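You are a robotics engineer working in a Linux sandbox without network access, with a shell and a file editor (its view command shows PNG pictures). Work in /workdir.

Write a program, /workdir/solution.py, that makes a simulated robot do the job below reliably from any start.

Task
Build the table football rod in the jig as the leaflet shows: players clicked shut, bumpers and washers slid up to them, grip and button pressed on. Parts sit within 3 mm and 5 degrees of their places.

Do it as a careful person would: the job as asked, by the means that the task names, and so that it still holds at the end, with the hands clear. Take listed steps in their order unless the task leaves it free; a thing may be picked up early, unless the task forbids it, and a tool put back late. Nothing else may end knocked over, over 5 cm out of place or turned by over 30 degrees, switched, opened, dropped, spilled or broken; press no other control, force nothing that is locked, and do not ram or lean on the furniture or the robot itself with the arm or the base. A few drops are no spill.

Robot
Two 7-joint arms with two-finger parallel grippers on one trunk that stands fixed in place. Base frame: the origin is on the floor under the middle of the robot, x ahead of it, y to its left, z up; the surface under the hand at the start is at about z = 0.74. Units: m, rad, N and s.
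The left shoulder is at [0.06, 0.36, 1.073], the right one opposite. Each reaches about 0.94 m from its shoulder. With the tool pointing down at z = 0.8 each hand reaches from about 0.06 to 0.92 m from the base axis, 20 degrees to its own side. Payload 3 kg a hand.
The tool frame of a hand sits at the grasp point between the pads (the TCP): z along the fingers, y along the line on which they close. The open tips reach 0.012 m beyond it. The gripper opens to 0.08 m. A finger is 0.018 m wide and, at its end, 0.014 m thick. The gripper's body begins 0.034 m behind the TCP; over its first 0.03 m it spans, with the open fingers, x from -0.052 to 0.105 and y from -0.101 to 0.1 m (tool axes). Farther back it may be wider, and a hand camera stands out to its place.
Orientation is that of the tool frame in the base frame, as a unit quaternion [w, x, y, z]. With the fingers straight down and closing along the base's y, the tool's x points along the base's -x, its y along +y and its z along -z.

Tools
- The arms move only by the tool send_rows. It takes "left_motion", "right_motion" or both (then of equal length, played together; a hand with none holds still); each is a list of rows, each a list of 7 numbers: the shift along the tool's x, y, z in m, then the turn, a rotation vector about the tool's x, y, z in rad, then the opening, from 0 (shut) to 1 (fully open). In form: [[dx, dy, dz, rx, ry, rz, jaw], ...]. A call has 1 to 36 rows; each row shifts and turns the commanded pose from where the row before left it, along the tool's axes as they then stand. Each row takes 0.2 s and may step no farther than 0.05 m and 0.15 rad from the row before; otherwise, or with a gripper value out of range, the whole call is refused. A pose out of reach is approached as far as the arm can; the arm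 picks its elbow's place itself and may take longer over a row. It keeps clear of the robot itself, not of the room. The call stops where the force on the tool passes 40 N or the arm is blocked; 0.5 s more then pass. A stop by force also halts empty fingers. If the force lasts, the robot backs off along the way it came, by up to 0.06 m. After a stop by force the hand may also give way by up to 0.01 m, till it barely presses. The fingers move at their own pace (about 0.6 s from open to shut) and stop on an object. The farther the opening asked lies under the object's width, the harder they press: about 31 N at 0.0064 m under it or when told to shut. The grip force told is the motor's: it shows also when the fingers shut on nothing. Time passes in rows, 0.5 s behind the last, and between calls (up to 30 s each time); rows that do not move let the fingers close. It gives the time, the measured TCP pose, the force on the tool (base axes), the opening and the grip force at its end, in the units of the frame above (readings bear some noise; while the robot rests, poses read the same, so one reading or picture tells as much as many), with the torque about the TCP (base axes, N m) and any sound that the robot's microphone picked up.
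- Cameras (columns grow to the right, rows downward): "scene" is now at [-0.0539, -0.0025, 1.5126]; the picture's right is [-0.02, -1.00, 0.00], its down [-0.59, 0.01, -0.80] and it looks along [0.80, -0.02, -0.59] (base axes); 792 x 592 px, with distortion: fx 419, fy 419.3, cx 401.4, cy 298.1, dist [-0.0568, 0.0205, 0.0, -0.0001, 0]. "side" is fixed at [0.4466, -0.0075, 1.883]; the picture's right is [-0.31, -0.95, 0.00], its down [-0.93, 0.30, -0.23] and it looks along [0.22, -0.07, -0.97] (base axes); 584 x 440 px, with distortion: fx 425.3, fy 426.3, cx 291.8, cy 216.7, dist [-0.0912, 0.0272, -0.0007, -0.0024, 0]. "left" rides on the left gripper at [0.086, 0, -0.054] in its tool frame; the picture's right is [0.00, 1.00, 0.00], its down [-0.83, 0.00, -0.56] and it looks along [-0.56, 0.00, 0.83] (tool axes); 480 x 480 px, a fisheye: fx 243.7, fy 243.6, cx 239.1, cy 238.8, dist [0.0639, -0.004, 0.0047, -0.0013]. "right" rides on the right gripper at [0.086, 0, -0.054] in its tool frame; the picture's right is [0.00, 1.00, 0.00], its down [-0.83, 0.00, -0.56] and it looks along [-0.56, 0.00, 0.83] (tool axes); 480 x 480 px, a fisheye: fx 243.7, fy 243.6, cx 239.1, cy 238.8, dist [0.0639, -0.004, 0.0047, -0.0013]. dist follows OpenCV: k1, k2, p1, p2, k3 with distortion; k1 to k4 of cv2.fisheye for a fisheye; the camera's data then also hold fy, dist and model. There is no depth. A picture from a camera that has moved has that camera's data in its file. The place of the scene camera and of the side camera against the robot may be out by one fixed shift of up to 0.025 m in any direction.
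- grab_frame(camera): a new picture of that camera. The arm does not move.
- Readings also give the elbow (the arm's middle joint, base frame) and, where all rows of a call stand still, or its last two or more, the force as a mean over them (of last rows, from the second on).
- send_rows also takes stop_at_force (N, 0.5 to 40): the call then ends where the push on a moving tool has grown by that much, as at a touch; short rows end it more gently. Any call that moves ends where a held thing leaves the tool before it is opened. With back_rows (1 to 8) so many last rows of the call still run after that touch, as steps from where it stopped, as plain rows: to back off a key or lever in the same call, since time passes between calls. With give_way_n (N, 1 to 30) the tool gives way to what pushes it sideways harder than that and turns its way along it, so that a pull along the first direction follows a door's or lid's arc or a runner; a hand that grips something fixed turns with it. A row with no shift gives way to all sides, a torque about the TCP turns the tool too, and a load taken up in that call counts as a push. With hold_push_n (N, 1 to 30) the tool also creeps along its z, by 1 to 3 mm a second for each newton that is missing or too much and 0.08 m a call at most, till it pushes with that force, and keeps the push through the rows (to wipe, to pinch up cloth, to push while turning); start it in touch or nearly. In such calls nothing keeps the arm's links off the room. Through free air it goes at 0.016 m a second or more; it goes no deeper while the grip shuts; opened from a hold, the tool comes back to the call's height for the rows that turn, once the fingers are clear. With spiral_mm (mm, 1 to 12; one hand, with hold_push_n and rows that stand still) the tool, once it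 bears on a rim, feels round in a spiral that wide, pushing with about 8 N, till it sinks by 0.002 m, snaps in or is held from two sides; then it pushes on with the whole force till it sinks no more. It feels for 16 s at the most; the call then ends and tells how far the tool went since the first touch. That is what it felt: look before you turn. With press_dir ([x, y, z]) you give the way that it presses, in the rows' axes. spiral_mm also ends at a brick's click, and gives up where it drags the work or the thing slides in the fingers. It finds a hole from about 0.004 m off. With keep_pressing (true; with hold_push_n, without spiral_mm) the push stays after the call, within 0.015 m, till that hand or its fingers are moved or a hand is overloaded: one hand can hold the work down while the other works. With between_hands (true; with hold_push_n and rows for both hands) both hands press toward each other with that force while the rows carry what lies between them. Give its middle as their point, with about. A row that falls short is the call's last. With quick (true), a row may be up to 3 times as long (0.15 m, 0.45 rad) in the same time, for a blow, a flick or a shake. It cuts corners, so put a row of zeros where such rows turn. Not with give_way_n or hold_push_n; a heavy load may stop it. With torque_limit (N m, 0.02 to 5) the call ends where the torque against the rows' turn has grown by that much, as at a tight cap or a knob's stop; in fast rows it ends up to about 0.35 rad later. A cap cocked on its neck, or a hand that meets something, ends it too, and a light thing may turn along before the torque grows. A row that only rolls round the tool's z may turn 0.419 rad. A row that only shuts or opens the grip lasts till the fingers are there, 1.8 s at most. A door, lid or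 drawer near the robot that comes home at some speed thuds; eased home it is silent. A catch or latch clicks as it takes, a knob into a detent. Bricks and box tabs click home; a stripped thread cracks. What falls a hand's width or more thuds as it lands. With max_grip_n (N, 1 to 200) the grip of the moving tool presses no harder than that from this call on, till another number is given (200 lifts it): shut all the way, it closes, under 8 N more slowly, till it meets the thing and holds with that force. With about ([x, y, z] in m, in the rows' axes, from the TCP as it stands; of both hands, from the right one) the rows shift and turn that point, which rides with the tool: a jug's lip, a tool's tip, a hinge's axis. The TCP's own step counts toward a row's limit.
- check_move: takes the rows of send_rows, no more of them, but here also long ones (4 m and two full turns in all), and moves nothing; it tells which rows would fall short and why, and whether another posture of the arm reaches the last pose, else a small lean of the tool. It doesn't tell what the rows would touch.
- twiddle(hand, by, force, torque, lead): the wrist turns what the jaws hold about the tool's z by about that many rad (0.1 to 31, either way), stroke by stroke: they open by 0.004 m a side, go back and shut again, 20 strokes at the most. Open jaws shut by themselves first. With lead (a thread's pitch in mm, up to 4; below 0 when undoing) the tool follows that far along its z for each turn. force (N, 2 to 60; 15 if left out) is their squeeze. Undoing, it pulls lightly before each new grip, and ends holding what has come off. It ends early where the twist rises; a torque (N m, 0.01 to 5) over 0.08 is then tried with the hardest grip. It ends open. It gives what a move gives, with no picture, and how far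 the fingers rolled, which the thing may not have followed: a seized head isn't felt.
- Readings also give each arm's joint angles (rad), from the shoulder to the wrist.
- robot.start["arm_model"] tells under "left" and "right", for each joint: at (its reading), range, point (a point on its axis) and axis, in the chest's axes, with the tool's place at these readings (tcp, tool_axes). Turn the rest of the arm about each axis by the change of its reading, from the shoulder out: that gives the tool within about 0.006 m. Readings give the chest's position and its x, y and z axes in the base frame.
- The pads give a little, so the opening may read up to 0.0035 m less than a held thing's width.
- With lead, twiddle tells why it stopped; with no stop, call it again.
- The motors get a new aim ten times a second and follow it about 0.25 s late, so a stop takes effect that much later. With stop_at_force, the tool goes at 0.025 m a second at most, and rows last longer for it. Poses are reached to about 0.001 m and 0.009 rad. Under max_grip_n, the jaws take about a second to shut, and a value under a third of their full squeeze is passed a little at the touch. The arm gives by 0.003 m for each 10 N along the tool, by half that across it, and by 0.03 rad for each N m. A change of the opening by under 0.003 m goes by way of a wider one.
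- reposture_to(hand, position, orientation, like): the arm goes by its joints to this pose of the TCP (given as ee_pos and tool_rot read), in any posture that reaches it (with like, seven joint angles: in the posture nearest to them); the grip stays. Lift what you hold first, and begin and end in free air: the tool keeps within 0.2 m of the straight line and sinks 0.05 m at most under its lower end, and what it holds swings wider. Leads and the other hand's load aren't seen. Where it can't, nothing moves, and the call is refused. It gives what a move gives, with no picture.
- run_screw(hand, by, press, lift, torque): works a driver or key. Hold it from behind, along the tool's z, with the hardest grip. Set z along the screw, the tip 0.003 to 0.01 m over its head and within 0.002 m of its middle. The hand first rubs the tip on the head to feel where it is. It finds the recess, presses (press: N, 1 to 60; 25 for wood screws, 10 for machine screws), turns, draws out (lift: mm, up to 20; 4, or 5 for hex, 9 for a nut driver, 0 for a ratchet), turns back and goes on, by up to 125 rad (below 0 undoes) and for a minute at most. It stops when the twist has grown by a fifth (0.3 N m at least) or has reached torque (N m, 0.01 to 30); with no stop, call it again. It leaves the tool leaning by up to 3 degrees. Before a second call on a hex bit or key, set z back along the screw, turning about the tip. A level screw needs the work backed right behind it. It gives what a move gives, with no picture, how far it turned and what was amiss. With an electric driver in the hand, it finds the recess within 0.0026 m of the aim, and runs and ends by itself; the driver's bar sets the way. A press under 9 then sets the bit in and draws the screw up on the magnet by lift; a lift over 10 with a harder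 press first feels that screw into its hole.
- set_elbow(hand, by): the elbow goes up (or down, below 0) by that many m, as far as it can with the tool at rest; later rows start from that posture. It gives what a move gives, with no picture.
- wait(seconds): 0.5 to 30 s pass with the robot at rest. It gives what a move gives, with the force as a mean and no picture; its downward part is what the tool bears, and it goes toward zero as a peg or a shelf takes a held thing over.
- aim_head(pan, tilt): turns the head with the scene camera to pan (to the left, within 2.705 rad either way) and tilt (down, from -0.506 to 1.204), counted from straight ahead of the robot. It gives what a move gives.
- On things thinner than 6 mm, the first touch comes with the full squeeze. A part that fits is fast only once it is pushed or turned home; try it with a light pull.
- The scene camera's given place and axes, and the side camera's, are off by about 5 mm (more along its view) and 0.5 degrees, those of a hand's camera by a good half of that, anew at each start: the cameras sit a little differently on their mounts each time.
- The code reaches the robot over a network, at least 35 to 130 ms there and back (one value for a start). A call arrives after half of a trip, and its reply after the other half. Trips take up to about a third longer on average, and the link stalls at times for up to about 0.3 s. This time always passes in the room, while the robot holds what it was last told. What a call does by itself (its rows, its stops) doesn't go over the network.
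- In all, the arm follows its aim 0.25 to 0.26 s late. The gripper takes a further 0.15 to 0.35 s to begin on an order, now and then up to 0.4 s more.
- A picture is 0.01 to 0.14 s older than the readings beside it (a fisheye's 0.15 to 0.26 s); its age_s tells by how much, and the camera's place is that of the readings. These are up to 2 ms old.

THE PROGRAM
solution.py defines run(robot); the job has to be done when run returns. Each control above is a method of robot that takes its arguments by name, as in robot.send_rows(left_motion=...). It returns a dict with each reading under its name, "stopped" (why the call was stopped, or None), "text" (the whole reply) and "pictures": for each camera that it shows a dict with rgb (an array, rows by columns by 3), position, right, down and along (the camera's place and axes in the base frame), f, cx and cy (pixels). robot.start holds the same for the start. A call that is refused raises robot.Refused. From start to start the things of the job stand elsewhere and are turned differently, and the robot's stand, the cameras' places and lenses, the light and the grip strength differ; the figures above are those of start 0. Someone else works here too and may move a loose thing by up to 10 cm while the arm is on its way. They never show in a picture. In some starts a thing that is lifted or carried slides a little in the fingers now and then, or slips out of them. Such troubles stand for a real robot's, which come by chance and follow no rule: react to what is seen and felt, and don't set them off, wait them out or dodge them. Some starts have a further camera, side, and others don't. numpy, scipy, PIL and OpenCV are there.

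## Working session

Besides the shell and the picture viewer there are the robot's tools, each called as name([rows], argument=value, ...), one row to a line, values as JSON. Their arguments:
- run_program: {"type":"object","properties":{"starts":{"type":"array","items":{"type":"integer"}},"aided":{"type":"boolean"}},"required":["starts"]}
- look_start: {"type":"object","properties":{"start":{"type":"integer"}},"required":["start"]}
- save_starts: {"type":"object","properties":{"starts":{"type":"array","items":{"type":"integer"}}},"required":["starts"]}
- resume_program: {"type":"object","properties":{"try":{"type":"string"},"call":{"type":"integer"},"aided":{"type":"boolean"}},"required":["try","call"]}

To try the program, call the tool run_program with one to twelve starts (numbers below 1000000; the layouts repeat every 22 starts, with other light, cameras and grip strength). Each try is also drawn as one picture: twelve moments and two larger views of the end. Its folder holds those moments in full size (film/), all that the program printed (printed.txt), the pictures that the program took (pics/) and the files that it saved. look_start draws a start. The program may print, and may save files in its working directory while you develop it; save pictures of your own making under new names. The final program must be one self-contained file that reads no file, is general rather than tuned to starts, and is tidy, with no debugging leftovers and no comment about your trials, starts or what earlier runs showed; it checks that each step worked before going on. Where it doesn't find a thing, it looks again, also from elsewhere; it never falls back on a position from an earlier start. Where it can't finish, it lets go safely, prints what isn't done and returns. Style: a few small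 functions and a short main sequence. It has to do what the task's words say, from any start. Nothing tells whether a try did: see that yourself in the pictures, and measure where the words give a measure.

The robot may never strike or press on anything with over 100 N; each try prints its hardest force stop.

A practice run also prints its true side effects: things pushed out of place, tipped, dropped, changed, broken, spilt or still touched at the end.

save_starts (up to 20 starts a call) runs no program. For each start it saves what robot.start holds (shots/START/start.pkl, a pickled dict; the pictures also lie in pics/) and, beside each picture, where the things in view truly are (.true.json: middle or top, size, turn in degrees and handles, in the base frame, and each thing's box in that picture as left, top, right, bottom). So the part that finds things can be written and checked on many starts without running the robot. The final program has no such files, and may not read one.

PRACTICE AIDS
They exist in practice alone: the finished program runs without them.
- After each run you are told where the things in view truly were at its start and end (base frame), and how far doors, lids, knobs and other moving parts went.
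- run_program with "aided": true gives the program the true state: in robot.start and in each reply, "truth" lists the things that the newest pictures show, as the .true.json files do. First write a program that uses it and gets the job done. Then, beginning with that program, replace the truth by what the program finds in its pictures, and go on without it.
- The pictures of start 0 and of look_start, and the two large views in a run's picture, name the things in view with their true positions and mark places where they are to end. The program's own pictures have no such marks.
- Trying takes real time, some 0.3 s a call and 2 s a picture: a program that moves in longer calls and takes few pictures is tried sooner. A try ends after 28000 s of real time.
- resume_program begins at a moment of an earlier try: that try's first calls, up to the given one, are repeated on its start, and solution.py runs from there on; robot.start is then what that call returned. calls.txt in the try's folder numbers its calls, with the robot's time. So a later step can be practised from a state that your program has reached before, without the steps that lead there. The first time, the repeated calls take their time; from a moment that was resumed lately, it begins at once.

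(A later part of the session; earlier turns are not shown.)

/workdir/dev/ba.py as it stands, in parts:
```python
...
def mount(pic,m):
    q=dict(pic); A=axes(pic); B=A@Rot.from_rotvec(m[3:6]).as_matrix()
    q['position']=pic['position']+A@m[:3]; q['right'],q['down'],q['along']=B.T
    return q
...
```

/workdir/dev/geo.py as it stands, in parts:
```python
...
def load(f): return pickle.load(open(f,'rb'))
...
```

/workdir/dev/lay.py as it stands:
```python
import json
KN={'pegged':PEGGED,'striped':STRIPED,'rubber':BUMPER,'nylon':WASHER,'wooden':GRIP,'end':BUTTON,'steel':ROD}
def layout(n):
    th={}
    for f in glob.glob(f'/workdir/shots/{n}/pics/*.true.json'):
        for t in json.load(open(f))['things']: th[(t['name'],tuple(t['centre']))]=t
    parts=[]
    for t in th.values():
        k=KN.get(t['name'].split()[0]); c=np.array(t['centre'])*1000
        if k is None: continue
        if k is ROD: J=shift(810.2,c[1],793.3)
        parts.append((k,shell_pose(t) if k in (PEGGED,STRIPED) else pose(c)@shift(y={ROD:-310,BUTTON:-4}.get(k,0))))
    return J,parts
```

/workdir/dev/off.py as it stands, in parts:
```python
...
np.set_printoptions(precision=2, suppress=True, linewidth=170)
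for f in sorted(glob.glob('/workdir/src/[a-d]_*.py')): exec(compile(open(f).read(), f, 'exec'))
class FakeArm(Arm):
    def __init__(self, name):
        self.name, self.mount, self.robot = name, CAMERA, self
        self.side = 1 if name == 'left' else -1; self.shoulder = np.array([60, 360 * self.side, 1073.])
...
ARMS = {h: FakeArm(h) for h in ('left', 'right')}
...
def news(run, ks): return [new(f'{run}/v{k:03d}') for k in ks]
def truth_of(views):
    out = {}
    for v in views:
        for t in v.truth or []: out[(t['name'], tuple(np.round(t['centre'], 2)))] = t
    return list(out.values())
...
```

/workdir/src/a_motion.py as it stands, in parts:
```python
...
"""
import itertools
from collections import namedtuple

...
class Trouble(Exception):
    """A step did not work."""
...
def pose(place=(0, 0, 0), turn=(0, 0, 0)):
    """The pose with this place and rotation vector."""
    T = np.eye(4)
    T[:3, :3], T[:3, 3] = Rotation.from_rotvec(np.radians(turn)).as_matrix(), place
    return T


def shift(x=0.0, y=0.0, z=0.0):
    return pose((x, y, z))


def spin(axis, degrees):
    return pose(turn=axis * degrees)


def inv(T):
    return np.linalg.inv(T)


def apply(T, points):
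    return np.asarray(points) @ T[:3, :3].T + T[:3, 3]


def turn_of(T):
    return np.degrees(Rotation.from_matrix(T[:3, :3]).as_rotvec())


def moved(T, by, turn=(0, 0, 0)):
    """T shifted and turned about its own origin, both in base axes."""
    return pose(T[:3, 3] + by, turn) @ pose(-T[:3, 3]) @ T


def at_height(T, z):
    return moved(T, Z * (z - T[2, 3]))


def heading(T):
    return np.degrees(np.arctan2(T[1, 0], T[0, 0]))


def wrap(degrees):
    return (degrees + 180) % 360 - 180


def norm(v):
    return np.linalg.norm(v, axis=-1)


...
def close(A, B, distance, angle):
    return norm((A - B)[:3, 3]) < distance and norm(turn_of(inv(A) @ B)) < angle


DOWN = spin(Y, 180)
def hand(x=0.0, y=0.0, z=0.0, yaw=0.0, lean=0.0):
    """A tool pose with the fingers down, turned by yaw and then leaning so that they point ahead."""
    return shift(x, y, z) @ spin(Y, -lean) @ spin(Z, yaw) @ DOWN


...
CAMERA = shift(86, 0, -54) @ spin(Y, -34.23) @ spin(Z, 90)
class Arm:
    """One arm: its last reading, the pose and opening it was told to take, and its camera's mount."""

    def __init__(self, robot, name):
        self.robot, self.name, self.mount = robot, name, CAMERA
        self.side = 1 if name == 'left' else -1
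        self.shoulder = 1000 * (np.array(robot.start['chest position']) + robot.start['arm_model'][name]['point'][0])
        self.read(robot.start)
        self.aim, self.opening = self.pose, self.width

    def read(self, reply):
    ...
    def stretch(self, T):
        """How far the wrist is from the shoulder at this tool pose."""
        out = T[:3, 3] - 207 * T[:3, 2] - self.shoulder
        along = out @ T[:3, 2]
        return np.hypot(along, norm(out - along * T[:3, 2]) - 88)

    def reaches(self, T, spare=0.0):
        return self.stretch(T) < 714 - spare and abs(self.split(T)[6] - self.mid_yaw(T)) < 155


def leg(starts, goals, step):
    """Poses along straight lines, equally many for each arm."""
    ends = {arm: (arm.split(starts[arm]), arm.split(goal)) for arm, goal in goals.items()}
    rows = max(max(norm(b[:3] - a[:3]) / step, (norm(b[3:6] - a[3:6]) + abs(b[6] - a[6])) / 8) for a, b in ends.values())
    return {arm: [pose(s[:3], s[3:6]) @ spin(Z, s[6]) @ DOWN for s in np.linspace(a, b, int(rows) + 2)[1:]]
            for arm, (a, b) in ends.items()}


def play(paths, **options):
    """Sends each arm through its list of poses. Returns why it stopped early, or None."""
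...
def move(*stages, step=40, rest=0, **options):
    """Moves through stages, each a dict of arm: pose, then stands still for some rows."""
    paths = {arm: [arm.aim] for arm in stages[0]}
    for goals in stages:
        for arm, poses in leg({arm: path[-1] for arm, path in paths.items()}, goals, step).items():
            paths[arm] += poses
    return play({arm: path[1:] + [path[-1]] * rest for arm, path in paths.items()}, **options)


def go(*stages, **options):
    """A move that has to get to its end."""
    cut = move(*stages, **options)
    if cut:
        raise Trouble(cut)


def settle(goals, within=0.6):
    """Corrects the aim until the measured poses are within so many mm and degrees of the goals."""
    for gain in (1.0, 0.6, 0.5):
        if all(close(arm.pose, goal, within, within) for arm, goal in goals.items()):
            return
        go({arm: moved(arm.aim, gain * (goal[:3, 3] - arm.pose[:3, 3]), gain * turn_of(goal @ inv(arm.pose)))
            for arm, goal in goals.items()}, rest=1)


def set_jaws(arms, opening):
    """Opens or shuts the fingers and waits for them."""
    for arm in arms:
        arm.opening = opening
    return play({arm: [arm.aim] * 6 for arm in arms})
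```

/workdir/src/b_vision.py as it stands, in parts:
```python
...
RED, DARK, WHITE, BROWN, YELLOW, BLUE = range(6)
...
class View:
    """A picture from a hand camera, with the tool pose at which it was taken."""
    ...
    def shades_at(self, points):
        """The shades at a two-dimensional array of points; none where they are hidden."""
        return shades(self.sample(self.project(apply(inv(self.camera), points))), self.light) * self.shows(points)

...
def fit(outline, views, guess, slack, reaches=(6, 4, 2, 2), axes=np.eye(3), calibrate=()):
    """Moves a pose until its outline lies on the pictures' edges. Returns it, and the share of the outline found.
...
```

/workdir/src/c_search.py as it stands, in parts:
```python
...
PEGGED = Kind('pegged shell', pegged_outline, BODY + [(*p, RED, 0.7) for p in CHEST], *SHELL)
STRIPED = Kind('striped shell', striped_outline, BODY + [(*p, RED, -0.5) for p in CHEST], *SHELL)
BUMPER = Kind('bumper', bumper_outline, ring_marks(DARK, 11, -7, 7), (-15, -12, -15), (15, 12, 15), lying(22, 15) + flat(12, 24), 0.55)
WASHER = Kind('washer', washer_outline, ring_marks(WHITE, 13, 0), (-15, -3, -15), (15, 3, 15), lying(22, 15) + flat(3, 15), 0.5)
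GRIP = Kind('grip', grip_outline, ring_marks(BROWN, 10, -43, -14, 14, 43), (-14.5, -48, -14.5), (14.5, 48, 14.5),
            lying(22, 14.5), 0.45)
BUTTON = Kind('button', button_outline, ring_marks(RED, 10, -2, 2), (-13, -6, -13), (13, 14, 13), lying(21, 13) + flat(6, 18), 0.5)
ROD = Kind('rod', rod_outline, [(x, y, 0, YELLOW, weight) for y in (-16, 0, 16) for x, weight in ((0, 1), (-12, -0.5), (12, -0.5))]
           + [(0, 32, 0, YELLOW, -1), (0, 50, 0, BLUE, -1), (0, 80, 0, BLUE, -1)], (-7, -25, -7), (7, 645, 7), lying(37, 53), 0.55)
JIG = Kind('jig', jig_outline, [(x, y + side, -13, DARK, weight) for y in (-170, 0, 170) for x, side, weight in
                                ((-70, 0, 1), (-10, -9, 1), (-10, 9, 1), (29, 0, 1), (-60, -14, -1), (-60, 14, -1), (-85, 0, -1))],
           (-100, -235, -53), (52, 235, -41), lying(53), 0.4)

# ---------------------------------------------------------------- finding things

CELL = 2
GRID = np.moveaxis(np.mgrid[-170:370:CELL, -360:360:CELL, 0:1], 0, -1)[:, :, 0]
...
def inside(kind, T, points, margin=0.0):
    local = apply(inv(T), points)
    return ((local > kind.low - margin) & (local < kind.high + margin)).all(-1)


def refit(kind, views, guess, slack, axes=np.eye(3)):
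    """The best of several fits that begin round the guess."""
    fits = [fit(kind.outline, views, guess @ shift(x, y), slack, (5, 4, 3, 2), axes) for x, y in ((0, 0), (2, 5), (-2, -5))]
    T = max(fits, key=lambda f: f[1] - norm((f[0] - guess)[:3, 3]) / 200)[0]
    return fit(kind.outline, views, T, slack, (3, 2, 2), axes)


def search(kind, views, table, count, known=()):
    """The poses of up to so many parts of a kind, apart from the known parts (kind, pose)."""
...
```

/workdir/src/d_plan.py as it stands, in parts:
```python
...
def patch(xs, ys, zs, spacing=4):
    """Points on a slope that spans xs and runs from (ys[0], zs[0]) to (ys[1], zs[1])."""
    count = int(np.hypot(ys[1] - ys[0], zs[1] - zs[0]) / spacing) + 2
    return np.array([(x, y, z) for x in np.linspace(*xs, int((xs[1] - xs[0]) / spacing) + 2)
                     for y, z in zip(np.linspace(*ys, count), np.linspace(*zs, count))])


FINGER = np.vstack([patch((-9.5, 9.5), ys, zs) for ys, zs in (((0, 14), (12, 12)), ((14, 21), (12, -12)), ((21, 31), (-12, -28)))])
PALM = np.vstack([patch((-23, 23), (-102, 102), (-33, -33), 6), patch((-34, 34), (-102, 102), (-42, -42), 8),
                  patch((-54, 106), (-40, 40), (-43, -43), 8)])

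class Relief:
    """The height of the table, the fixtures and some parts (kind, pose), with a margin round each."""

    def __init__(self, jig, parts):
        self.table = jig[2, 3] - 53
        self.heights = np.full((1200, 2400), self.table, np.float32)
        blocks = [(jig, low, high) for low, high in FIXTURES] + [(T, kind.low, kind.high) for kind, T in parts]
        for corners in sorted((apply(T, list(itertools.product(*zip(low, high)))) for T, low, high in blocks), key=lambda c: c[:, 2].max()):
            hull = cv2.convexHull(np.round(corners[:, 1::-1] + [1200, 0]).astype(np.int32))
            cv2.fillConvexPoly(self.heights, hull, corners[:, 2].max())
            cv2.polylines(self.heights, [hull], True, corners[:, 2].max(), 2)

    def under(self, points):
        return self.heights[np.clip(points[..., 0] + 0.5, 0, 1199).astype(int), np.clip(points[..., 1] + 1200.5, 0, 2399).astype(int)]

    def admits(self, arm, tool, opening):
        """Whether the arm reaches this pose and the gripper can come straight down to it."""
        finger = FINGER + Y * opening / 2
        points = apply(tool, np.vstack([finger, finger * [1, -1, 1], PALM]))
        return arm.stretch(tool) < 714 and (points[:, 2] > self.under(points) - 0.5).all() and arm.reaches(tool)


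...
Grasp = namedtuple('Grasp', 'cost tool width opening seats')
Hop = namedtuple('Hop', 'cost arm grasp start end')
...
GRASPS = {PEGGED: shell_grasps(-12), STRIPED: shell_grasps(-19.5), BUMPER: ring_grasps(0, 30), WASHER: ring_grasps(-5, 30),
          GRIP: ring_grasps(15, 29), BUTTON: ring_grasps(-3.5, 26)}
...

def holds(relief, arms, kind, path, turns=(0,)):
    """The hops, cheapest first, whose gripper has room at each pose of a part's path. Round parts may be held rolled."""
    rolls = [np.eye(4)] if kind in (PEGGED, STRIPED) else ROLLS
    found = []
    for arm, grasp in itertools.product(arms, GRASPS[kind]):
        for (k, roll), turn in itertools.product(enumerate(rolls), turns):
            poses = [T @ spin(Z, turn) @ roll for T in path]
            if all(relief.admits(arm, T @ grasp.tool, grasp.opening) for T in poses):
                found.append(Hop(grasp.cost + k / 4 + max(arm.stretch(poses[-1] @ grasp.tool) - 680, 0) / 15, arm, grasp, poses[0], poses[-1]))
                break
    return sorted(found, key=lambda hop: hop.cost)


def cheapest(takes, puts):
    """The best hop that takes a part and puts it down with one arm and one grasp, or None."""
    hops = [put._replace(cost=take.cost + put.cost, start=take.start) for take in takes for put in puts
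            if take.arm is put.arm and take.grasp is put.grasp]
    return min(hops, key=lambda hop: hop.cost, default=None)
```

View /tmp/a.png

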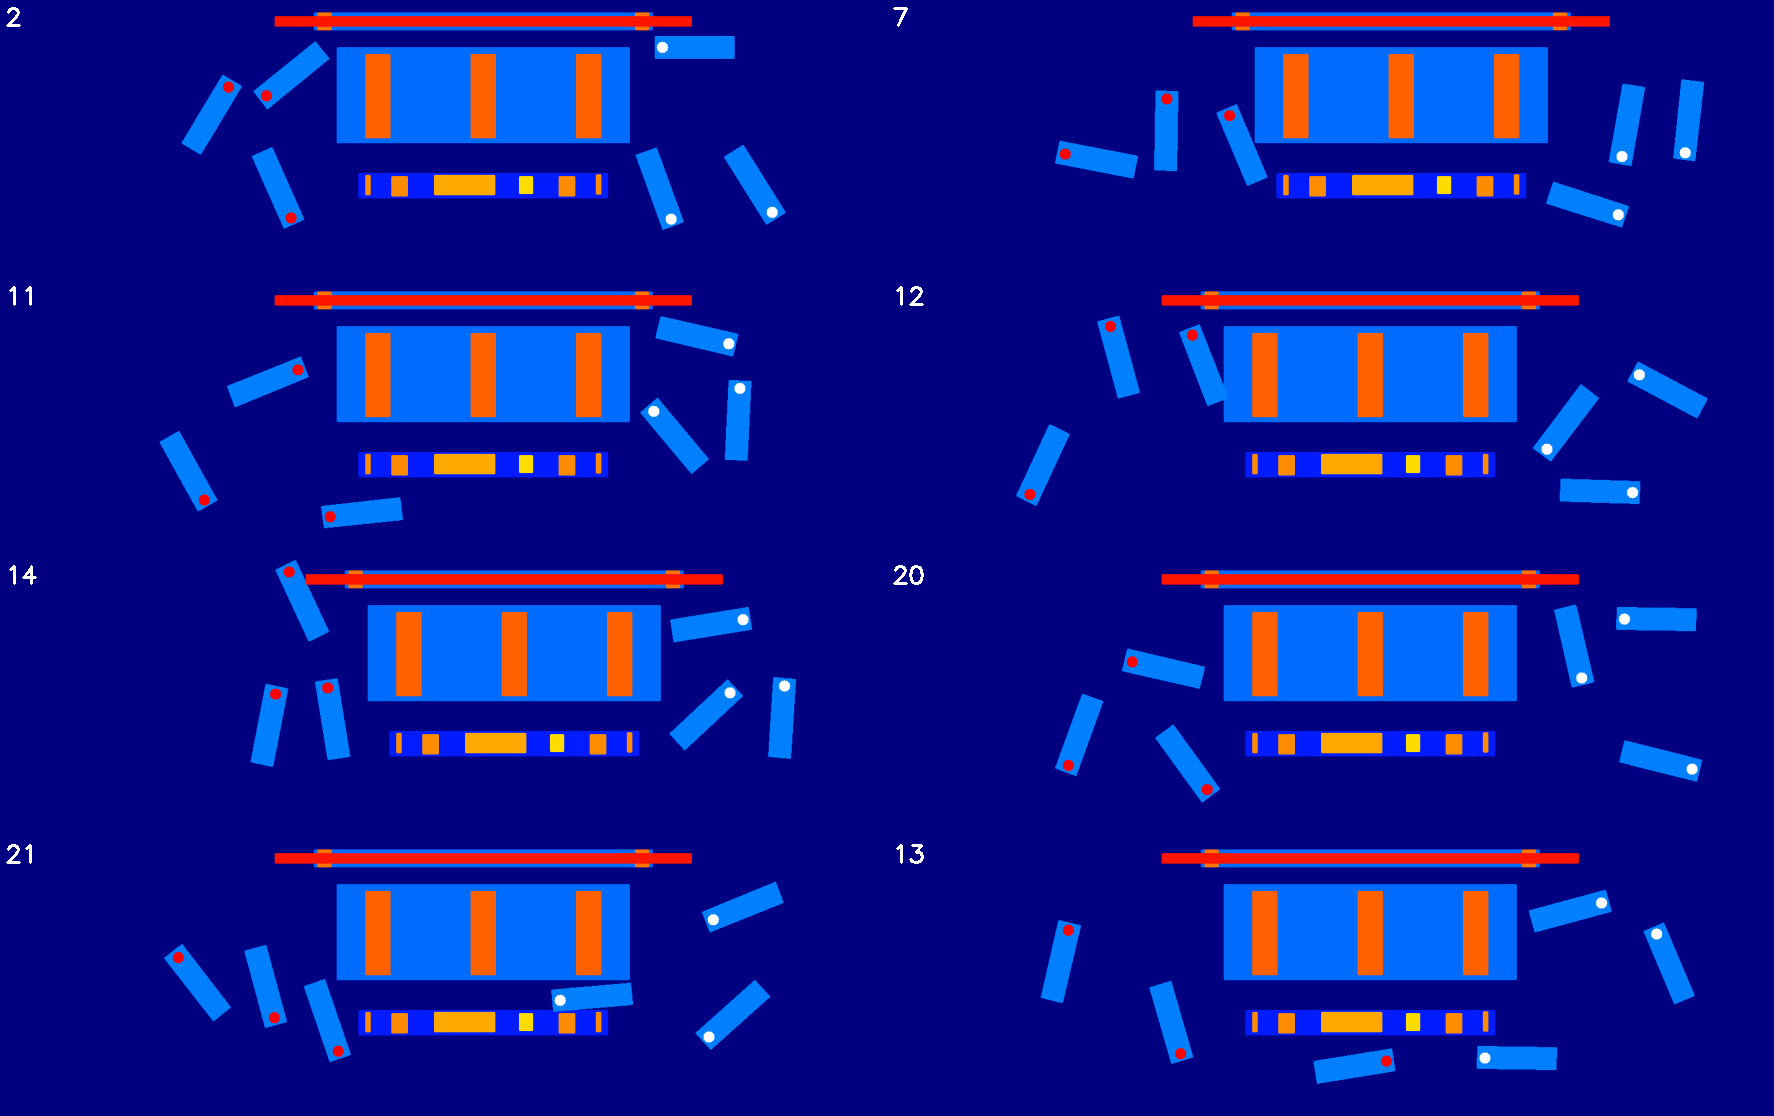

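```bash
cd /workdir; python3 - <<'EOF'
a=open('src/a_motion.py').read()
a=a.replace('''        self.aim, self.opening = self.pose, self.width
''','''        self.aim, self.opening, self.load, self.held = self.pose, self.width, None, None
''')
a=a.replace('''    """One arm: its last reading, the pose and opening it was told to take, and its camera's mount."""''','''    """One arm: its last reading, its aim and opening, its camera's mount, its load and the load's pose in the hand."""''')
a=a.replace('''            paths[arm] += poses
    return play({arm: path[1:] + [path[-1]] * rest for''','''            paths[arm] += poses + poses[-1:]
    return play({arm: path[1:] + path[-1:] * rest for''')
a=a.replace("gain * turn_of(goal @ inv(arm.pose)))\n            for arm, goal in goals.items()}, rest=1)","gain * turn_of(goal @ inv(arm.pose)))\n            for arm, goal in goals.items()})")
a=a.replace('''def inv(T):''','''def raised(T, by):
    return shift(z=by) @ T


def inv(T):''').replace('''def at_height(T, z):
    return moved(T, Z * (z - T[2, 3]))


''','')
open('src/a_motion.py','w').write(a)
d=open('src/d_plan.py').read()
d=d.replace('''class Relief:''','''def gripper(opening):
    """Points on the underside of the gripper, in the tool frame."""
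    finger = FINGER + Y * opening / 2
    return np.vstack([finger, finger * [1, -1, 1], PALM])


def underside(kind, margin=0.0):
    (x0, y0, _), (x1, y1, _) = kind.low - margin, kind.high + margin
    return patch((x0, x1), (y0, y1), (kind.low[2],) * 2, 6)


class Relief:''')
d=d.replace('''        finger = FINGER + Y * opening / 2
        points = apply(tool, np.vstack([finger, finger * [1, -1, 1], PALM]))
        return arm.stretch(tool) < 714 and (points[:, 2] > self.under(points) - 0.5).all() and arm.reaches(tool)
''','''        return arm.stretch(tool) < 714 and self.overlap(apply(tool, gripper(opening))) < 0.5 and arm.reaches(tool)
''')
d=d.replace('''    def under(self, points):
        return self.heights[np.clip(points[..., 0] + 0.5, 0, 1199).astype(int), np.clip(points[..., 1] + 1200.5, 0, 2399).astype(int)]
''','''    def overlap(self, points):
        """By how much these points would have to rise to be clear."""
        x, y = np.clip(points[:, :2] + [0.5, 1200.5], 0, [1199, 2399]).astype(int).T
        return (self.heights[x, y] - points[:, 2]).max()
''')
d=d.rstrip()+'''


def free_spots(bench, relief, kind, T, goal):
    """Places on the bare table where a part could lie, as (detour, pose), the shortest detour first."""
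    spots, foot = [], underside(kind, 15)
    for x, y, turn in itertools.product(range(545, 800, 20), range(-720, 721, 40), range(0, 360, 45)):
        spot = pose((x, y, relief.table - kind.low[2]), Z * turn)
        if relief.overlap(apply(spot, foot)) < 1 and bench.is_bare(apply(spot, foot)):
            spots.append((norm((spot - T)[:3, 3]) + norm((spot - goal)[:3, 3]), spot))
    return sorted(spots, key=lambda spot: spot[0])


def relay(bench, relief, kind, takes, puts):
    """The best hop to a place on the table from which one of the hops puts can be made, or None."""
    best = None
    for detour, spot in free_spots(bench, relief, kind, takes[0].start, puts[0].end):
        if best and 2 * (takes[0].cost + puts[0].cost) + detour / 100 > best.cost:
            break
        there = holds(relief, bench.arms, kind, [spot])
        first, second = cheapest(takes, there), cheapest(there, puts)
        if first and second and (not best or first.cost + second.cost + detour / 100 < best.cost):
            best = first._replace(cost=first.cost + second.cost + detour / 100)
    return best


def drag(bench, relief, kind, T):
    """A hop on which the shut fingers press on a shell and slide it to where it can be gripped, or None."""
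    presses = [Grasp(0, inv(T) @ hand(*apply(T, (x, 0, 6.5 + lean / 5)), yaw, lean) @ shift(z=-12), 0, 0, False)
               for lean in (0, 12) for x in (-10, -34, 8) for yaw in (0, 90, -90, 45, -45)]
    body = underside(kind)[abs(underside(kind)[:, 1]) < 12]
    for distance, turn in itertools.product(range(30, 181, 30), heading(T) + np.arange(0, 360, 15)):
        path = [moved(T, d * spin(Z, turn)[:3, 0]) for d in np.linspace(0, distance, 7)]
        if max(relief.overlap(apply(P, body)) for P in path[1:]) < 3 and bench.is_bare(apply(path[-1], body), (kind, T)):
            if any(hop.cost < 2 for hop in holds(relief, bench.arms, kind, path[-1:])):
                for press, arm in itertools.product(presses, bench.arms):
                    if all(relief.admits(arm, P @ press.tool, 0) for P in path):
                        return Hop(0, arm, press, T, path[-1])
    return None


def route(bench, part, path, later=()):
    """The next hop that brings a part towards the path into its seat, and whether it is the last.

    later are parts (kind, pose) that will be in the way by the time it is seated.
    """
    kind, now, then = part.kind, bench.relief(part), bench.relief(part, later)
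    turns = (0, 180) if kind in (BUMPER, WASHER) else (0,)
    takes = holds(now, bench.arms, kind, [part.pose], turns)
    puts = [hop for hop in holds(then, bench.arms, kind, path) if hop.grasp.seats]
    last = cheapest(holds(then, bench.arms, kind, [part.pose], turns), puts)
    hop = last or (takes and puts and relay(bench, then, kind, takes, puts)) or (kind in SHELLS and drag(bench, now, kind, part.pose))
    if not hop:
        raise Trouble(f'there is no room to handle the {kind.name}')
    return hop, hop is last


'''
d=d.replace("kind in (PEGGED, STRIPED)","kind in SHELLS")
open('src/d_plan.py','w').write(d)
c=open('src/c_search.py').read()
c=c.replace('''

# ---------------------------------------------------------------- finding things''','''SHELLS = PEGGED, STRIPED
KIT = {PEGGED: 3, STRIPED: 3, ROD: 1, GRIP: 1, BUMPER: 2, WASHER: 2, BUTTON: 1}


# ---------------------------------------------------------------- finding things''')
open('src/c_search.py','w').write(c)
EOF
cat > src/e_bench.py <<'EOF'
# ---------------------------------------------------------------- the bench

LOOKOUTS = [[(700, 170, 1000, 0), (700, 500, 1000, 0)], [(750, 100, 950, -150), (740, 420, 950, -150), (620, 40, 930, 0), (620, 330, 930, 0)]]
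NEST_VIEWS = (0, 25, 0, 90), (50, 16, 15, 60), (-70, 0, -15, 60), (-130, 20, 20, 70), (-180, 5, 0, 50)


class Part:
    """A part as last seen. Once it is mounted it is neither looked for nor lifted again."""

    def __init__(self, kind, T):
        self.kind, self.pose, self.mounted = kind, T, False


class Bench:
    """The arms, the jig and the parts."""

    def __init__(self, robot):
        self.arms = self.right, self.left = Arm(robot, 'right'), Arm(robot, 'left')
        self.jig, self.parts, self.views, self.bare = None, [], [], None

    def loose(self, kind):
        return [part for part in self.parts if part.kind is kind and not part.mounted]

    def others(self, part=None):
        return [(p.kind, p.pose) for p in self.parts if p is not part and all(p is not arm.load for arm in self.arms)]

    def relief(self, without=None, later=()):
        return Relief(self.jig, [*self.others(without), *later])

    def is_bare(self, points, but=None):
        """Whether the last survey showed the table at all these points; but is a part (kind, pose) that may cover it."""
        x, y = np.clip((points[:, :2] - [400, -900]) / 5 + 0.5, 0, [119, 359]).astype(int).T
        return (self.bare[x, y] | (inside(*but, points, 15) if but else False)).all()

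    def travel(self, goals):
        """Takes hands to their goals, high enough over everything, after parking the other hand."""
        for arm in self.arms:
            if arm not in goals and not close(arm.aim, parked(arm), 30, 30):
                self.glide({arm: parked(arm)})
        self.glide(goals)

    def glide(self, goals):
        rise = 0
        for arm, path in leg({arm: arm.aim for arm in goals}, goals, 15).items():
            if self.jig is not None and not close(raised(arm.aim, (goals[arm] - arm.aim)[2, 3]), goals[arm], 8, 8):
                points = np.vstack([gripper(arm.width), apply(arm.held, underside(arm.load.kind)) if arm.load else gripper(arm.opening)])
                rise = max(rise, self.relief().overlap(np.vstack([apply(T, points) for T in [arm.aim] + path])) + (15 if arm.load else 35))
        detour = [{arm: raised(arm.aim, rise) for arm in goals}, {arm: raised(goal, rise) for arm, goal in goals.items()}]
        go(*detour[:2 * int(rise > 0)], goals, rest=1)

    def look_round(self, lookouts):
        """Pictures of the table from both hands, which take turns in the middle."""
        views = []
        for pair in zip(lookouts, lookouts[::-1]):
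            self.travel({arm: hand(x, y * arm.side, z, yaw * arm.side) for arm, (x, y, z, yaw) in zip(self.arms, pair)})
            views += [View(arm) for arm in self.arms]
        return views

    def find_jig(self):
        """Finds the jig, and from close views of its nests also how the cameras sit on the hands."""
        for lookouts in LOOKOUTS:
            self.views += self.look_round(lookouts)
            for T in search(JIG, self.views, 740, 1):
                self.jig, views = pose(T[:3, 3], Z * heading(T)), []
                for arm, (yaw, lean, roll, back) in itertools.product(self.arms, NEST_VIEWS):
                    nest = self.jig @ shift(-25, 170 * arm.side, -13) @ spin(X, roll * arm.side)
                    self.travel({arm: nest @ hand(yaw=yaw * arm.side, lean=lean) @ shift(z=-back)})
                    views.append(View(arm))
                self.jig, share = fit(jig_outline, views, self.jig, [10, 10, 10, 0.02, 0.02, 2], (12, 9, 6, 4, 3, 2, 2, 2), calibrate=self.arms)
                if share > 0.6:
                    return self.take_stock()
        raise Trouble('the jig was not found')

    def take_stock(self):
        """Finds the loose parts in the survey's pictures. A part that has not moved keeps its closer measurement."""
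        table, before = self.jig[2, 3] - 53, self.parts
        self.parts = [part for part in before if part.mounted]
        for kind, count in KIT.items():
            for T in search(kind, self.views, table, count - sum(part.kind is kind for part in self.parts), self.others()):
                same = [part for part in before if part.kind is kind and close(part.pose, T, 4, 4)]
                self.parts.append(same[0] if same else Part(kind, T))
        for rod in self.loose(ROD):
            if abs(wrap(heading(rod.pose) - heading(self.jig))) < 8:
                rod.pose = pose(rod.pose[:3, 3], Z * heading(self.jig))
        cells = np.moveaxis(np.mgrid[400:1000:5, -900:900:5, table:table + 1], 0, -1)[:, :, 0]
        self.bare = np.max([view.shades_at(cells)[BLUE] for view in self.views], 0) > 0.3

    def survey(self):
        """Looks over the whole table, and again from elsewhere if a part is missing."""
        self.views = []
        for lookouts in LOOKOUTS:
            self.views += self.look_round(lookouts)
            self.take_stock()
            if len(self.parts) == sum(KIT.values()):
                return

    def locate(self, part, views):
        """Measures a part in close pictures."""
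        tilt = 2 if part.kind in SHELLS else 0.3
        T, share = refit(part.kind, views, part.pose, [5, 5, 4, tilt, tilt, 0.05 if part.kind is ROD else 6])
        if share < part.kind.least:
            raise Trouble(f'the {part.kind.name} is not where it was expected')
        part.pose = T


def parked(arm):
    return hand(480, 480 * arm.side, 1000)


EOF
cat > src/f_job.py <<'EOF'
# ---------------------------------------------------------------- handling parts

def take(bench, part, tools, width):
    """Lowers the open hands to their tool poses, grips a part of this width and lifts it a little."""
    bench.travel({arm: raised(tool, 25) for arm, tool in tools.items()})
    settle({arm: raised(tool, 25) for arm, tool in tools.items()})
    move({arm: raised(arm.aim, -25) for arm in tools}, step=6, stop_at_force=6)
    if not all(close(arm.pose, tool, 3, 3) for arm, tool in tools.items()):
        raise Trouble(f'the fingers met something on the way to the {part.kind.name}')
    set_jaws(tools, 0)
    if any(abs(arm.width + 1 - width) > 3 for arm in tools):
        raise Trouble(f'the fingers did not close on the {part.kind.name}')
    for arm in tools:
        arm.load, arm.held = part, inv(arm.pose) @ part.pose
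    go({arm: raised(arm.aim, 25) for arm in tools}, step=8, stop_at_force=10)


def slide(bench, part, hop):
    """Presses the shut fingers on a shell and draws it over the table."""
    arm, tool = hop.arm, hop.start @ hop.grasp.tool
    bench.travel({arm: raised(tool, 8)})
    move({arm: raised(tool, -4)}, step=2, stop_at_force=2)
    play(leg({arm: arm.aim}, {arm: moved(arm.aim, (hop.end - hop.start)[:3, 3])}, 6), hold_push_n=4, press_dir=(-arm.aim[2, :3]).tolist())
    part.pose = moved(part.pose, (arm.pose - tool)[:3, 3] * [1, 1, 0])
    go({arm: raised(arm.aim, 25)})


def measure_in_hand(arm):
    """Measures how the load sits in the fingers."""
    view, kind = View(arm), arm.load.kind
    T, share = refit(kind, [view], view.tool @ arm.held, [4, 1, 4, 1, 5 if kind in SHELLS else 2, 1], view.tool[:3, :3])
    if share < kind.least:
        raise Trouble(f'the {kind.name} has slipped in the fingers')
    arm.held = inv(view.tool) @ T


def lower(arms, goal, force=5):
    """Lowers the load to a pose until it bears. Returns how far above that pose it stopped."""
    tools = {arm: raised(goal @ inv(arm.held), 11) for arm in arms}
    go(tools, step=10)
    settle(tools)
    move({arm: raised(arm.aim, -15) for arm in arms}, step=2, stop_at_force=force)
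    return max(((arm.pose @ arm.held) - goal)[2, 3] for arm in arms)


def let_go(arms, opening):
    """Opens the fingers and lifts them clear."""
    for arm in arms:
        if arm.load:
            arm.load.pose, arm.load = arm.pose @ arm.held, None
    set_jaws(arms, opening)
    go({arm: raised(arm.aim, 25) for arm in arms}, step=10, rest=1)


def advance(bench, part, path, later=()):
    """Closes in on a part, looking and planning anew on the way, and makes its next hop.

    A hop to a place on the table is completed. The last hop is returned with the part still in the hand.
    """
    views = []
    for height in 70, 25:
        hop, last = route(bench, part, path, later)
        hop.arm.opening = hop.grasp.opening
        bench.travel({hop.arm: raised(hop.start @ hop.grasp.tool, height)})
        views.append(View(hop.arm))
        bench.locate(part, views)
    hop, last = route(bench, part, path, later)
    hop.arm.opening, part.pose = hop.grasp.opening, hop.start
    if last and later:
        return hop
    if not hop.grasp.width:
        return slide(bench, part, hop)
    take(bench, part, {hop.arm: hop.start @ hop.grasp.tool}, hop.grasp.width)
    if last:
        return hop
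    bench.travel({hop.arm: raised(hop.end @ inv(hop.arm.held), 30)})
    measure_in_hand(hop.arm)
    if lower([hop.arm], hop.end) > 6:
        raise Trouble(f'something is in the way of the {part.kind.name}')
    return let_go([hop.arm], hop.grasp.opening)


def handiest(bench, kind, path):
    """The loose part of a kind that is easiest to bring to a seat."""
    def effort(part):
        try:
            hop, last = route(bench, part, path)
        except Trouble:
            return np.inf
        return hop.cost + 10 * (not last) + norm((part.pose - path[-1])[:3, 3]) / 100

    if not bench.loose(kind):
        raise Trouble(f'no {kind.name} is to be seen')
    return min(bench.loose(kind), key=effort)


def fetch(bench, part, path):
    """Gets a part into a hand that can take it along the path into its seat."""
    for _ in range(5):
        hop = advance(bench, part, path)
        if hop:
            return hop
    raise Trouble(f'the {part.kind.name} cannot be gripped properly')


def is_seated(bench, arm, part, seat, within):
    """Looks at a part from where the hand is and from higher up."""
    views = [View(arm)]
    go({arm: raised(arm.aim, 35)}, rest=1)
    part.pose = seat
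    bench.locate(part, views + [View(arm)])
    return close(part.pose, seat, within, 3.5)


def recover(bench):
    """Puts down what is still held, near where it was taken, and lifts the hands clear."""
    carriers = [arm for arm in bench.arms if arm.load and arm.width > 5]
    if carriers:
        goal = carriers[0].load.pose
        try:
            bench.travel({arm: raised(goal @ inv(arm.held), 30) for arm in carriers})
            move({arm: raised(arm.aim, -35) for arm in carriers}, step=3, stop_at_force=5)
        except Trouble as trouble:
            print(f'While putting the {carriers[0].load.kind.name} back: {trouble}')
    for arm in bench.arms:
        arm.opening, arm.load = max(arm.opening, min(arm.width + 14, 80)), None
    play({arm: [arm.aim] * 6 for arm in bench.arms})
    move({arm: raised(arm.aim, max(950 - arm.aim[2, 3], 0)) for arm in bench.arms}, step=15)


# ---------------------------------------------------------------- the leaflet's steps

def seat_shell(bench, kind, seat):
    """Lays a pegged shell into its nest, or snaps a striped one onto it."""
    part = handiest(bench, kind, [seat])
    hop = fetch(bench, part, [seat])
    arm = hop.arm
    bench.travel({arm: raised(seat @ inv(arm.held), 30)})
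    measure_in_hand(arm)
    if not close(inv(arm.held), hop.grasp.tool, 4, 6):
        raise Trouble(f'the {kind.name} has slid in the fingers')
    gap = lower([arm], seat)
    snapped = arm.snapped
    if gap > 2 or kind is STRIPED and not snapped:
        play({arm: [arm.aim] * 3}, hold_push_n=10 if kind is STRIPED else 4, spiral_mm=3, press_dir=(-arm.aim[2, :3]).tolist())
        snapped = arm.snapped
    let_go([arm], hop.grasp.opening)
    part.mounted = snapped
    if not is_seated(bench, arm, part, seat, 3) or kind is STRIPED and not snapped:
        raise Trouble(f'the {kind.name} has not gone home')
    part.mounted = True


def clear_rod_ends(bench, seats):
    """Moves striped shells out of places where the gripper will have no room once the rod is in."""
    later = [(ROD, rod_seat(bench))] + [(STRIPED, raised(seat, -13)) for seat in seats]
    for part in bench.loose(STRIPED):
        for _ in range(4):
            if not route(bench, part, seats[1:2], later)[1]:
                advance(bench, part, seats[1:2], later)


def rod_seat(bench):
    return bench.jig @ shift(y=-310)


def rod_grasp(bench, arm, rod):
    """The most upright way for an arm to hold its end of the rod, at both ends of the rod's way."""
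    relief = bench.relief(rod)
    for lean, pitch in sorted(itertools.product(range(10, 40, 5), (0, 10, 20)), key=sum):
        grasp = shift(y=327 + 302 * arm.side) @ spin(Y, -lean) @ spin(X, -pitch * arm.side) @ hand(0, 0, 2, -90 * arm.side)
        if all(relief.admits(arm, T @ grasp, 30) for T in (rod.pose, rod_seat(bench))):
            return grasp
    raise Trouble('there is no room to grip the rod')


def seat_rod(bench):
    """Lifts the rod with both hands and lays it into the shells, the pegs in its holes."""
    if not bench.loose(ROD):
        raise Trouble('the rod is not to be seen')
    rod, seat, arms, views = bench.loose(ROD)[0], rod_seat(bench), bench.arms, []
    grasps = {arm: rod_grasp(bench, arm, rod) for arm in arms}
    bench.right.opening = bench.left.opening = 30
    for height in 70, 25:
        bench.travel({arm: raised(rod.pose @ grasps[arm], height) for arm in arms})
        views.append(View(bench.right))
        bench.locate(rod, views)
    take(bench, rod, {arm: rod.pose @ grasps[arm] for arm in arms}, 14)
    bench.travel({arm: raised(seat @ inv(arm.held), 25) for arm in arms})
    taken = bench.right.held
    measure_in_hand(bench.right)
    slid = shift(y=(inv(taken) @ bench.right.held)[1, 3])
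    bench.right.held, bench.left.held = taken @ slid, bench.left.held @ slid
    if lower(arms, seat, 6) > 2.5:
        raise Trouble('the pegs have not found the holes in the rod')
    let_go(arms, 30)
    if not is_seated(bench, bench.right, rod, seat, 3):
        raise Trouble('the rod does not lie in the shells')
    rod.mounted = True


def thread(arm, entry, seat, snaps):
    """Slides the load onto the rod's end and along to its seat, feeling for the way where it sticks."""
    way = seat[:3, 1]
    settle({arm: entry @ inv(arm.held)})

    def still_to_go():
        return (seat - arm.pose @ arm.held)[:3, 3] @ way

    for _ in range(3):
        move({arm: moved(arm.aim, way * (still_to_go() + 5))}, step=4, stop_at_force=4)
        if arm.snapped or arm.width < 5 or still_to_go() < 3.5 and not snaps:
            return True
        play({arm: [arm.aim] * 3}, hold_push_n=10 if snaps else 6, spiral_mm=5, press_dir=(way @ arm.aim[:3, :3]).tolist())
        if arm.snapped or arm.width < 5:
            return True
    if still_to_go() < 8:
        return True
    move({arm: moved(arm.aim, way * (still_to_go() - norm((seat - entry)[:3, 3])))}, step=4, stop_at_force=10)
    raise Trouble(f'the {arm.load.kind.name} does not go onto the rod')


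def push_home(bench, arm, part, start, seat, force):
    """Pushes a round part along the rod from behind, with the fingers forked round the rod."""
    fork = shift(y=part.kind.low[1] - 9.5) @ hand(0, 0, 4, 90)
    arm.opening = 19 if part.kind is not BUTTON else 10
    bench.travel({arm: raised(start @ shift(y=-6) @ fork, 25)})
    settle({arm: raised(start @ shift(y=-6) @ fork, 25)})
    go({arm: raised(arm.aim, -25)}, step=5, stop_at_force=5)
    move({arm: seat @ shift(y=5) @ fork}, step=4, stop_at_force=force)
    go({arm: moved(arm.aim, -5 * seat[:3, 1])}, step=5)
    let_go([arm], 46)


def seat_round(bench, kind, seat, lead):
    """Puts a bumper, a washer, the grip or the button on from a place lead mm before its seat."""
    entry, snaps = seat @ shift(y=-lead), kind in (GRIP, BUTTON)
    part = handiest(bench, kind, [entry, seat])
    hop = fetch(bench, part, [entry, seat])
    arm, rolled = hop.arm, inv(seat) @ hop.end
    bench.travel({arm: entry @ rolled @ inv(arm.held)})
    measure_in_hand(arm)
    thread(arm, entry @ rolled, hop.end, snaps)
    home = arm.snapped or kind is BUMPER and arm.width > 5
    let_go([arm], 46)
    if not home:
        push_home(bench, arm, part, seat @ rolled if close(part.pose, hop.end, 6, 180) else entry @ rolled, hop.end, 20 if snaps else 4)
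    if not is_seated(bench, arm, part, seat, 4):
        raise Trouble(f'the {kind.name} has not gone home')
    part.mounted = True


def leaflet(bench):
    """The steps in their order, as (what, function, arguments)."""
    nests = {'right': -170, 'middle': 0, 'left': 170}
    ends = {'right': (bench.jig, 370), 'left': (bench.jig @ spin(Z, 180), 300)}
    tops = {name: bench.jig @ shift(0, y, 6.5) for name, y in nests.items()}
    return [*((f'{name} pegged shell', seat_shell, PEGGED, raised(top, -13)) for name, top in tops.items()),
            ('room for the rod', clear_rod_ends, list(tops.values())), ('rod', seat_rod),
            *((f'{name} striped shell', seat_shell, STRIPED, top) for name, top in tops.items()),
            *((f'{name} {kind.name}', seat_round, kind, end @ shift(y=-place), length - place + kind.high[1] + 8)
              for kind, place in ((BUMPER, 199), (WASHER, 214.5)) for name, (end, length) in ends.items()),
            ('grip', seat_round, GRIP, bench.jig @ shift(y=-371), 55), ('button', seat_round, BUTTON, bench.jig @ shift(y=-425), 16)]


def persist(bench, what, step, *arguments):
    """Does a step. After a trouble it frees the hands, looks over the table and tries again."""
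    for attempt in range(6):
        try:
            if attempt:
                bench.survey()
            step(bench, *arguments)
            return True
        except (Trouble, bench.right.robot.Refused) as trouble:
            print(f'{what}: {trouble}')
            recover(bench)
    return False


def run(robot):
    bench = Bench(robot)
    bench.find_jig()
    steps = leaflet(bench)
    while steps and persist(bench, *steps[0]):
        steps.pop(0)
    bench.travel({arm: parked(arm) for arm in bench.arms})
    print('Not done: ' + ', '.join(step[0] for step in steps) if steps else 'The rod is built.')
EOF
cd dev; python3 - <<'EOF'
t=open('off.py').read()
t=t.replace("src/[a-d]_*.py","src/[a-f]_*.py").replace("def truth_of","def at_height(T, z): return raised(T, z - T[2, 3])\ndef truth_of").replace("self.name, self.mount, self.robot = name, CAMERA, self","self.name, self.mount, self.robot, self.load = name, CAMERA, self, None")
open('off.py','w').write(t)
EOF
cat > t10.py <<'EOF'
exec(open('/workdir/dev/off.py').read()); exec(open('/workdir/dev/lay.py').read())
import time
def fake(J,parts):
    b=Bench.__new__(Bench); b.arms=b.right,b.left=ARMS['right'],ARMS['left']; b.jig=J; b.parts=[Part(*p) for p in parts]
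    x,y=np.mgrid[400:1000:5,-900:900:5]; b.bare=(x>512)&(abs(y-J[1,3])<590); return b
def desc(h,last): return f"{h.arm.name[0].upper() if last else h.arm.name[0]}{'D' if not h.grasp.width else ''}{h.cost:.0f}"+('' if last else f'>{h.end[0,3]:.0f},{h.end[1,3]:.0f},{heading(h.end):.0f}')
def sim(b):
    out=[]
    for what,f,*a in leaflet(b):
        if f is seat_rod:
            r=b.loose(ROD)[0]; out.append('rod'+str([int(norm(turn_of(rod_grasp(b,x,r)@spin(Z,-90*x.side)@DOWN))) for x in b.arms])); r.pose=rod_seat(b); r.mounted=True; continue
        if f is clear_rod_ends:
            later=[(ROD,rod_seat(b))]+[(STRIPED,raised(s,-13)) for s in a[0]]
            for p in b.loose(STRIPED):
                for _ in range(4):
                    h,last=route(b,p,a[0][1:2],later)
                    if not last: out.append('st:'+desc(h,last)); p.pose=h.end
            continue
        path=[a[1]] if f is seat_shell else [a[1]@shift(y=-a[2]),a[1]]
        p=handiest(b,a[0],path); s=''
        for _ in range(5):
            h,last=route(b,p,path); s+=desc(h,last)+' '; p.pose=h.end
            if last: break
        p.pose=a[1]; p.mounted=True; out.append(s.strip())
    return '|'.join(out)
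if __name__=='__main__':
  for n in map(int,sys.argv[1:]):
    t=time.time()
    try: print(n,sim(fake(*layout(n))),round(time.time()-t))
    except Trouble as e: print(n,e)
EOF
python3 t10.py 0 1 2 3 4 5 6 7 8 9 10 > /tmp/o1 & python3 t10.py 11 12 13 14 15 16 17 18 19 20 21 > /tmp/o2; wait; cat /tmp/o1 /tmp/o2
```

```text
0 R2|l5>645,120,0 R1|L3|st:r3>725,-440,45|rod[20, 25]|R0|R0|r13>565,-240,-90 L2|R0|L2|R0|L3|R0|R1 25
1 R2|l5>645,120,0 R1|L5|st:r7>745,-440,0|rod[20, 25]|R0|R0|L6|R0|L2|R0|L3|R0|R1 14
2 R4|l6>645,120,0 R1|l7>785,160,0 L3|st:rD0>837,-432,90|st:r6>745,-480,0|rod[20, 25]|R0|R2|R6|R0|L2|R0|L3|R0|R1 8
3 R2|l7>645,120,0 R1|L3|st:r5>785,-520,0|rod[20, 25]|R0|R0|R4|R0|L2|R0|L3|R0|R1 15
4 R1|l5>645,120,0 R1|L5|rod[20, 25]|R0|R0|r20>685,-400,0 R4|R0|L2|R0|L3|R0|R1 18
5 R0|l6>645,120,0 R1|L5|st:r4>785,-520,0|rod[20, 25]|R0|R0|R4|R0|L2|R0|L3|R0|R1 13
6 R2|l6>645,120,0 R1|L3|rod[20, 25]|R0|R0|R6|R0|L2|R0|L3|R0|R1 10
7 there is no room to handle the bumper
8 l7>625,160,45 R0|l10>645,120,0 R1|L4|st:r6>785,-520,0|rod[20, 25]|R0|R0|R4|R0|L2|R0|L3|R0|R1 8
9 l8>565,240,90 R2|L2|L0|st:r10>565,-120,-90|rod[25, 20]|R1|L1|r7>585,-200,-90 L0|R2|L0|R1|L0|R0|R0 17
10 R2|l8>645,120,0 R1|r16>645,120,0 L3|rod[20, 25]|R0|R0|R4|R0|L2|R0|L3|R0|R1 15
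11 R0|l5>645,120,0 R1|L3|st:r22>625,-400,45|rod[20, 25]|R0|R0|R4|R0|L2|R0|L3|R0|R1 14
12 l8>645,120,0 R0|l9>645,120,0 R1|l19>785,160,0 L3|rod[20, 25]|R0|R0|R4|R0|L2|R0|L3|R0|R1 17
13 R0|R3|L3|st:r5>745,-440,0|rod[20, 25]|R0|R0|R4|R0|L2|R0|L3|R0|R1 6
14 there is no room to handle the bumper
15 R2|l5>645,120,0 R1|L3|st:r9>565,-160,90|st:r4>745,-440,0|rod[20, 25]|R0|R0|R4|R0|L2|R0|L3|R0|R1 11
16 there is no room to handle the bumper
17 l10>565,240,90 R2|L4|l8>765,360,0 L0|st:r11>585,-240,-90|rod[25, 20]|R1|L2|r7>585,-200,-90 L0|R2|L0|R1|L0|R0|R0 16
18 R4|l7>645,120,0 R1|L3|st:r17>645,-400,0|rod[20, 25]|R0|R0|R6|R0|L2|R0|L3|R0|R1 9
19 l8>585,160,180 R0|L7|L1|st:r5>745,-440,0|rod[20, 20]|R0|R1|R7|R0|L2|R0|L2|R0|R0 8
20 R0|l5>645,120,0 R1|L3|st:r28>745,-560,45|st:r6>705,-400,0|rod[20, 25]|R0|R0|R4|R0|L2|R0|L3|R0|R1 13
21 R0|l5>645,120,0 R1|L3|st:rD0>687,-372,95|rod[20, 25]|R0|R0|r12>785,-520,0 R4|R0|L2|R0|L3|R0|R1 13
```

```bash
cd /workdir; python3 - <<'EOF'
d=open('src/d_plan.py').read()
d=d.replace('''def holds(relief, arms, kind, path, turns=(0,)):
    """The hops, cheapest first, whose gripper has room at each pose of a part's path. Round parts may be held rolled."""''','''def holds(relief, ways, kind, path, turns=(0,)):
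    """The hops, cheapest first, of those ways (arm, grasp) that have room all along a part's path. Round parts may be rolled."""''')
d=d.replace("for arm, grasp in itertools.product(arms, GRASPS[kind]):","for arm, grasp in ways:")
d=d.replace("there = holds(relief, bench.arms, kind, [spot])","there = holds(relief, ways, kind, [spot])")
d=d.replace('''    best = None
    for detour''','''    best, ways = None, [(arm, hop.grasp) for arm in bench.arms for hops in (takes, puts) for hop in [h for h in hops if h.arm is arm][:4]]
    for detour''')
d=d.replace("holds(relief, bench.arms, kind, path[-1:])","holds(relief, itertools.product(bench.arms, GRASPS[kind][:10]), kind, path[-1:])")
d=d.replace('''    turns = (0, 180) if kind in (BUMPER, WASHER) else (0,)''','''    ways, turns = list(itertools.product(bench.arms, GRASPS[kind])), (0, 180) if kind in (BUMPER, WASHER) else (0,)''')
d=d.replace("holds(now, bench.arms,","holds(now, ways,").replace("holds(then, bench.arms,","holds(then, ways,")
d=d.replace("def gripper(opening):","@functools.lru_cache\ndef gripper(opening):")
open('src/d_plan.py','w').write(d)
a=open('src/a_motion.py').read()
a=a.replace("import itertools\n","import functools\nimport itertools\n")
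open('src/a_motion.py','w').write(a)
EOF
cd dev; cat > t11.py <<'EOF'
t=open('t10.py').read(); exec(t[:t.index('if __name__')])
J,parts=layout(7); parts=[p for p in parts if p[0] not in (PEGGED,STRIPED,ROD)]+[(PEGGED,J@shift(0,y,-6.5)) for y in (-170,0,170)]+[(ROD,J@shift(0,-310,0))]+[(STRIPED,J@shift(0,y,6.5)) for y in (-170,0,170)]
R=Relief(J,parts); L=ARMS['left']; seat=J@spin(Z,180)@shift(y=-199)
for pitch in 0,8,15,-8,-15:
    g=spin(X,pitch)@hand(0,0,5.3,90)
    print(pitch,[(r,int(L.stretch(seat@spin(Y,r)@g)),round(float(R.overlap(apply(seat@spin(Y,r)@g,gripper(46)))))) for r in (0,6,9,12,15,18,25)])
b=[T for k,T in parts if k is BUMPER and T[1,3]>-180][0]; R=Relief(J,[p for p in parts if p[1] is not b]); b=b@spin(Z,180)
for pitch in 0,8,15,-8,-15:
    g=spin(X,pitch)@hand(0,0,5.3,90)
    print(pitch,[(r,int(L.stretch(b@spin(Y,r)@g)),round(float(R.overlap(apply(b@spin(Y,r)@g,gripper(46)))))) for r in (0,6,9,12,15,18,25)])
EOF
python3 t11.py
```

```text
0 [(0, 739, -6), (6, 720, -2), (9, 711, -1), (12, 703, 1), (15, 695, 3), (18, 687, 5), (25, 672, 12)]
8 [(0, 728, -8), (6, 709, -4), (9, 701, -2), (12, 693, 0), (15, 685, 2), (18, 678, 3), (25, 664, 7)]
15 [(0, 719, 17), (6, 702, 21), (9, 694, 23), (12, 686, 25), (15, 679, 26), (18, 672, 28), (25, 659, 32)]
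-8 [(0, 751, 4), (6, 732, 8), (9, 723, 11), (12, 715, 13), (15, 707, 15), (18, 699, 17), (25, 683, 23)]
-15 [(0, 763, 9), (6, 744, 13), (9, 736, 15), (12, 727, 17), (15, 719, 19), (18, 711, 22), (25, 695, 26)]
0 [(0, 626, 5), (6, 610, -4), (9, 602, -10), (12, 595, -8), (15, 589, -7), (18, 582, -5), (25, 570, 1)]
8 [(0, 611, 9), (6, 596, -1), (9, 589, -5), (12, 582, -7), (15, 576, -5), (18, 570, 0), (25, 559, 2)]
15 [(0, 600, 12), (6, 586, 3), (9, 579, -1), (12, 573, -6), (15, 567, -4), (18, 562, 1), (25, 552, 3)]
-8 [(0, 642, 2), (6, 626, -7), (9, 618, -9), (12, 611, -7), (15, 604, -5), (18, 598, 0), (25, 585, 2)]
-15 [(0, 658, -11), (6, 642, -10), (9, 635, -8), (12, 627, -6), (15, 620, -4), (18, 614, 1), (25, 601, 3)]
```

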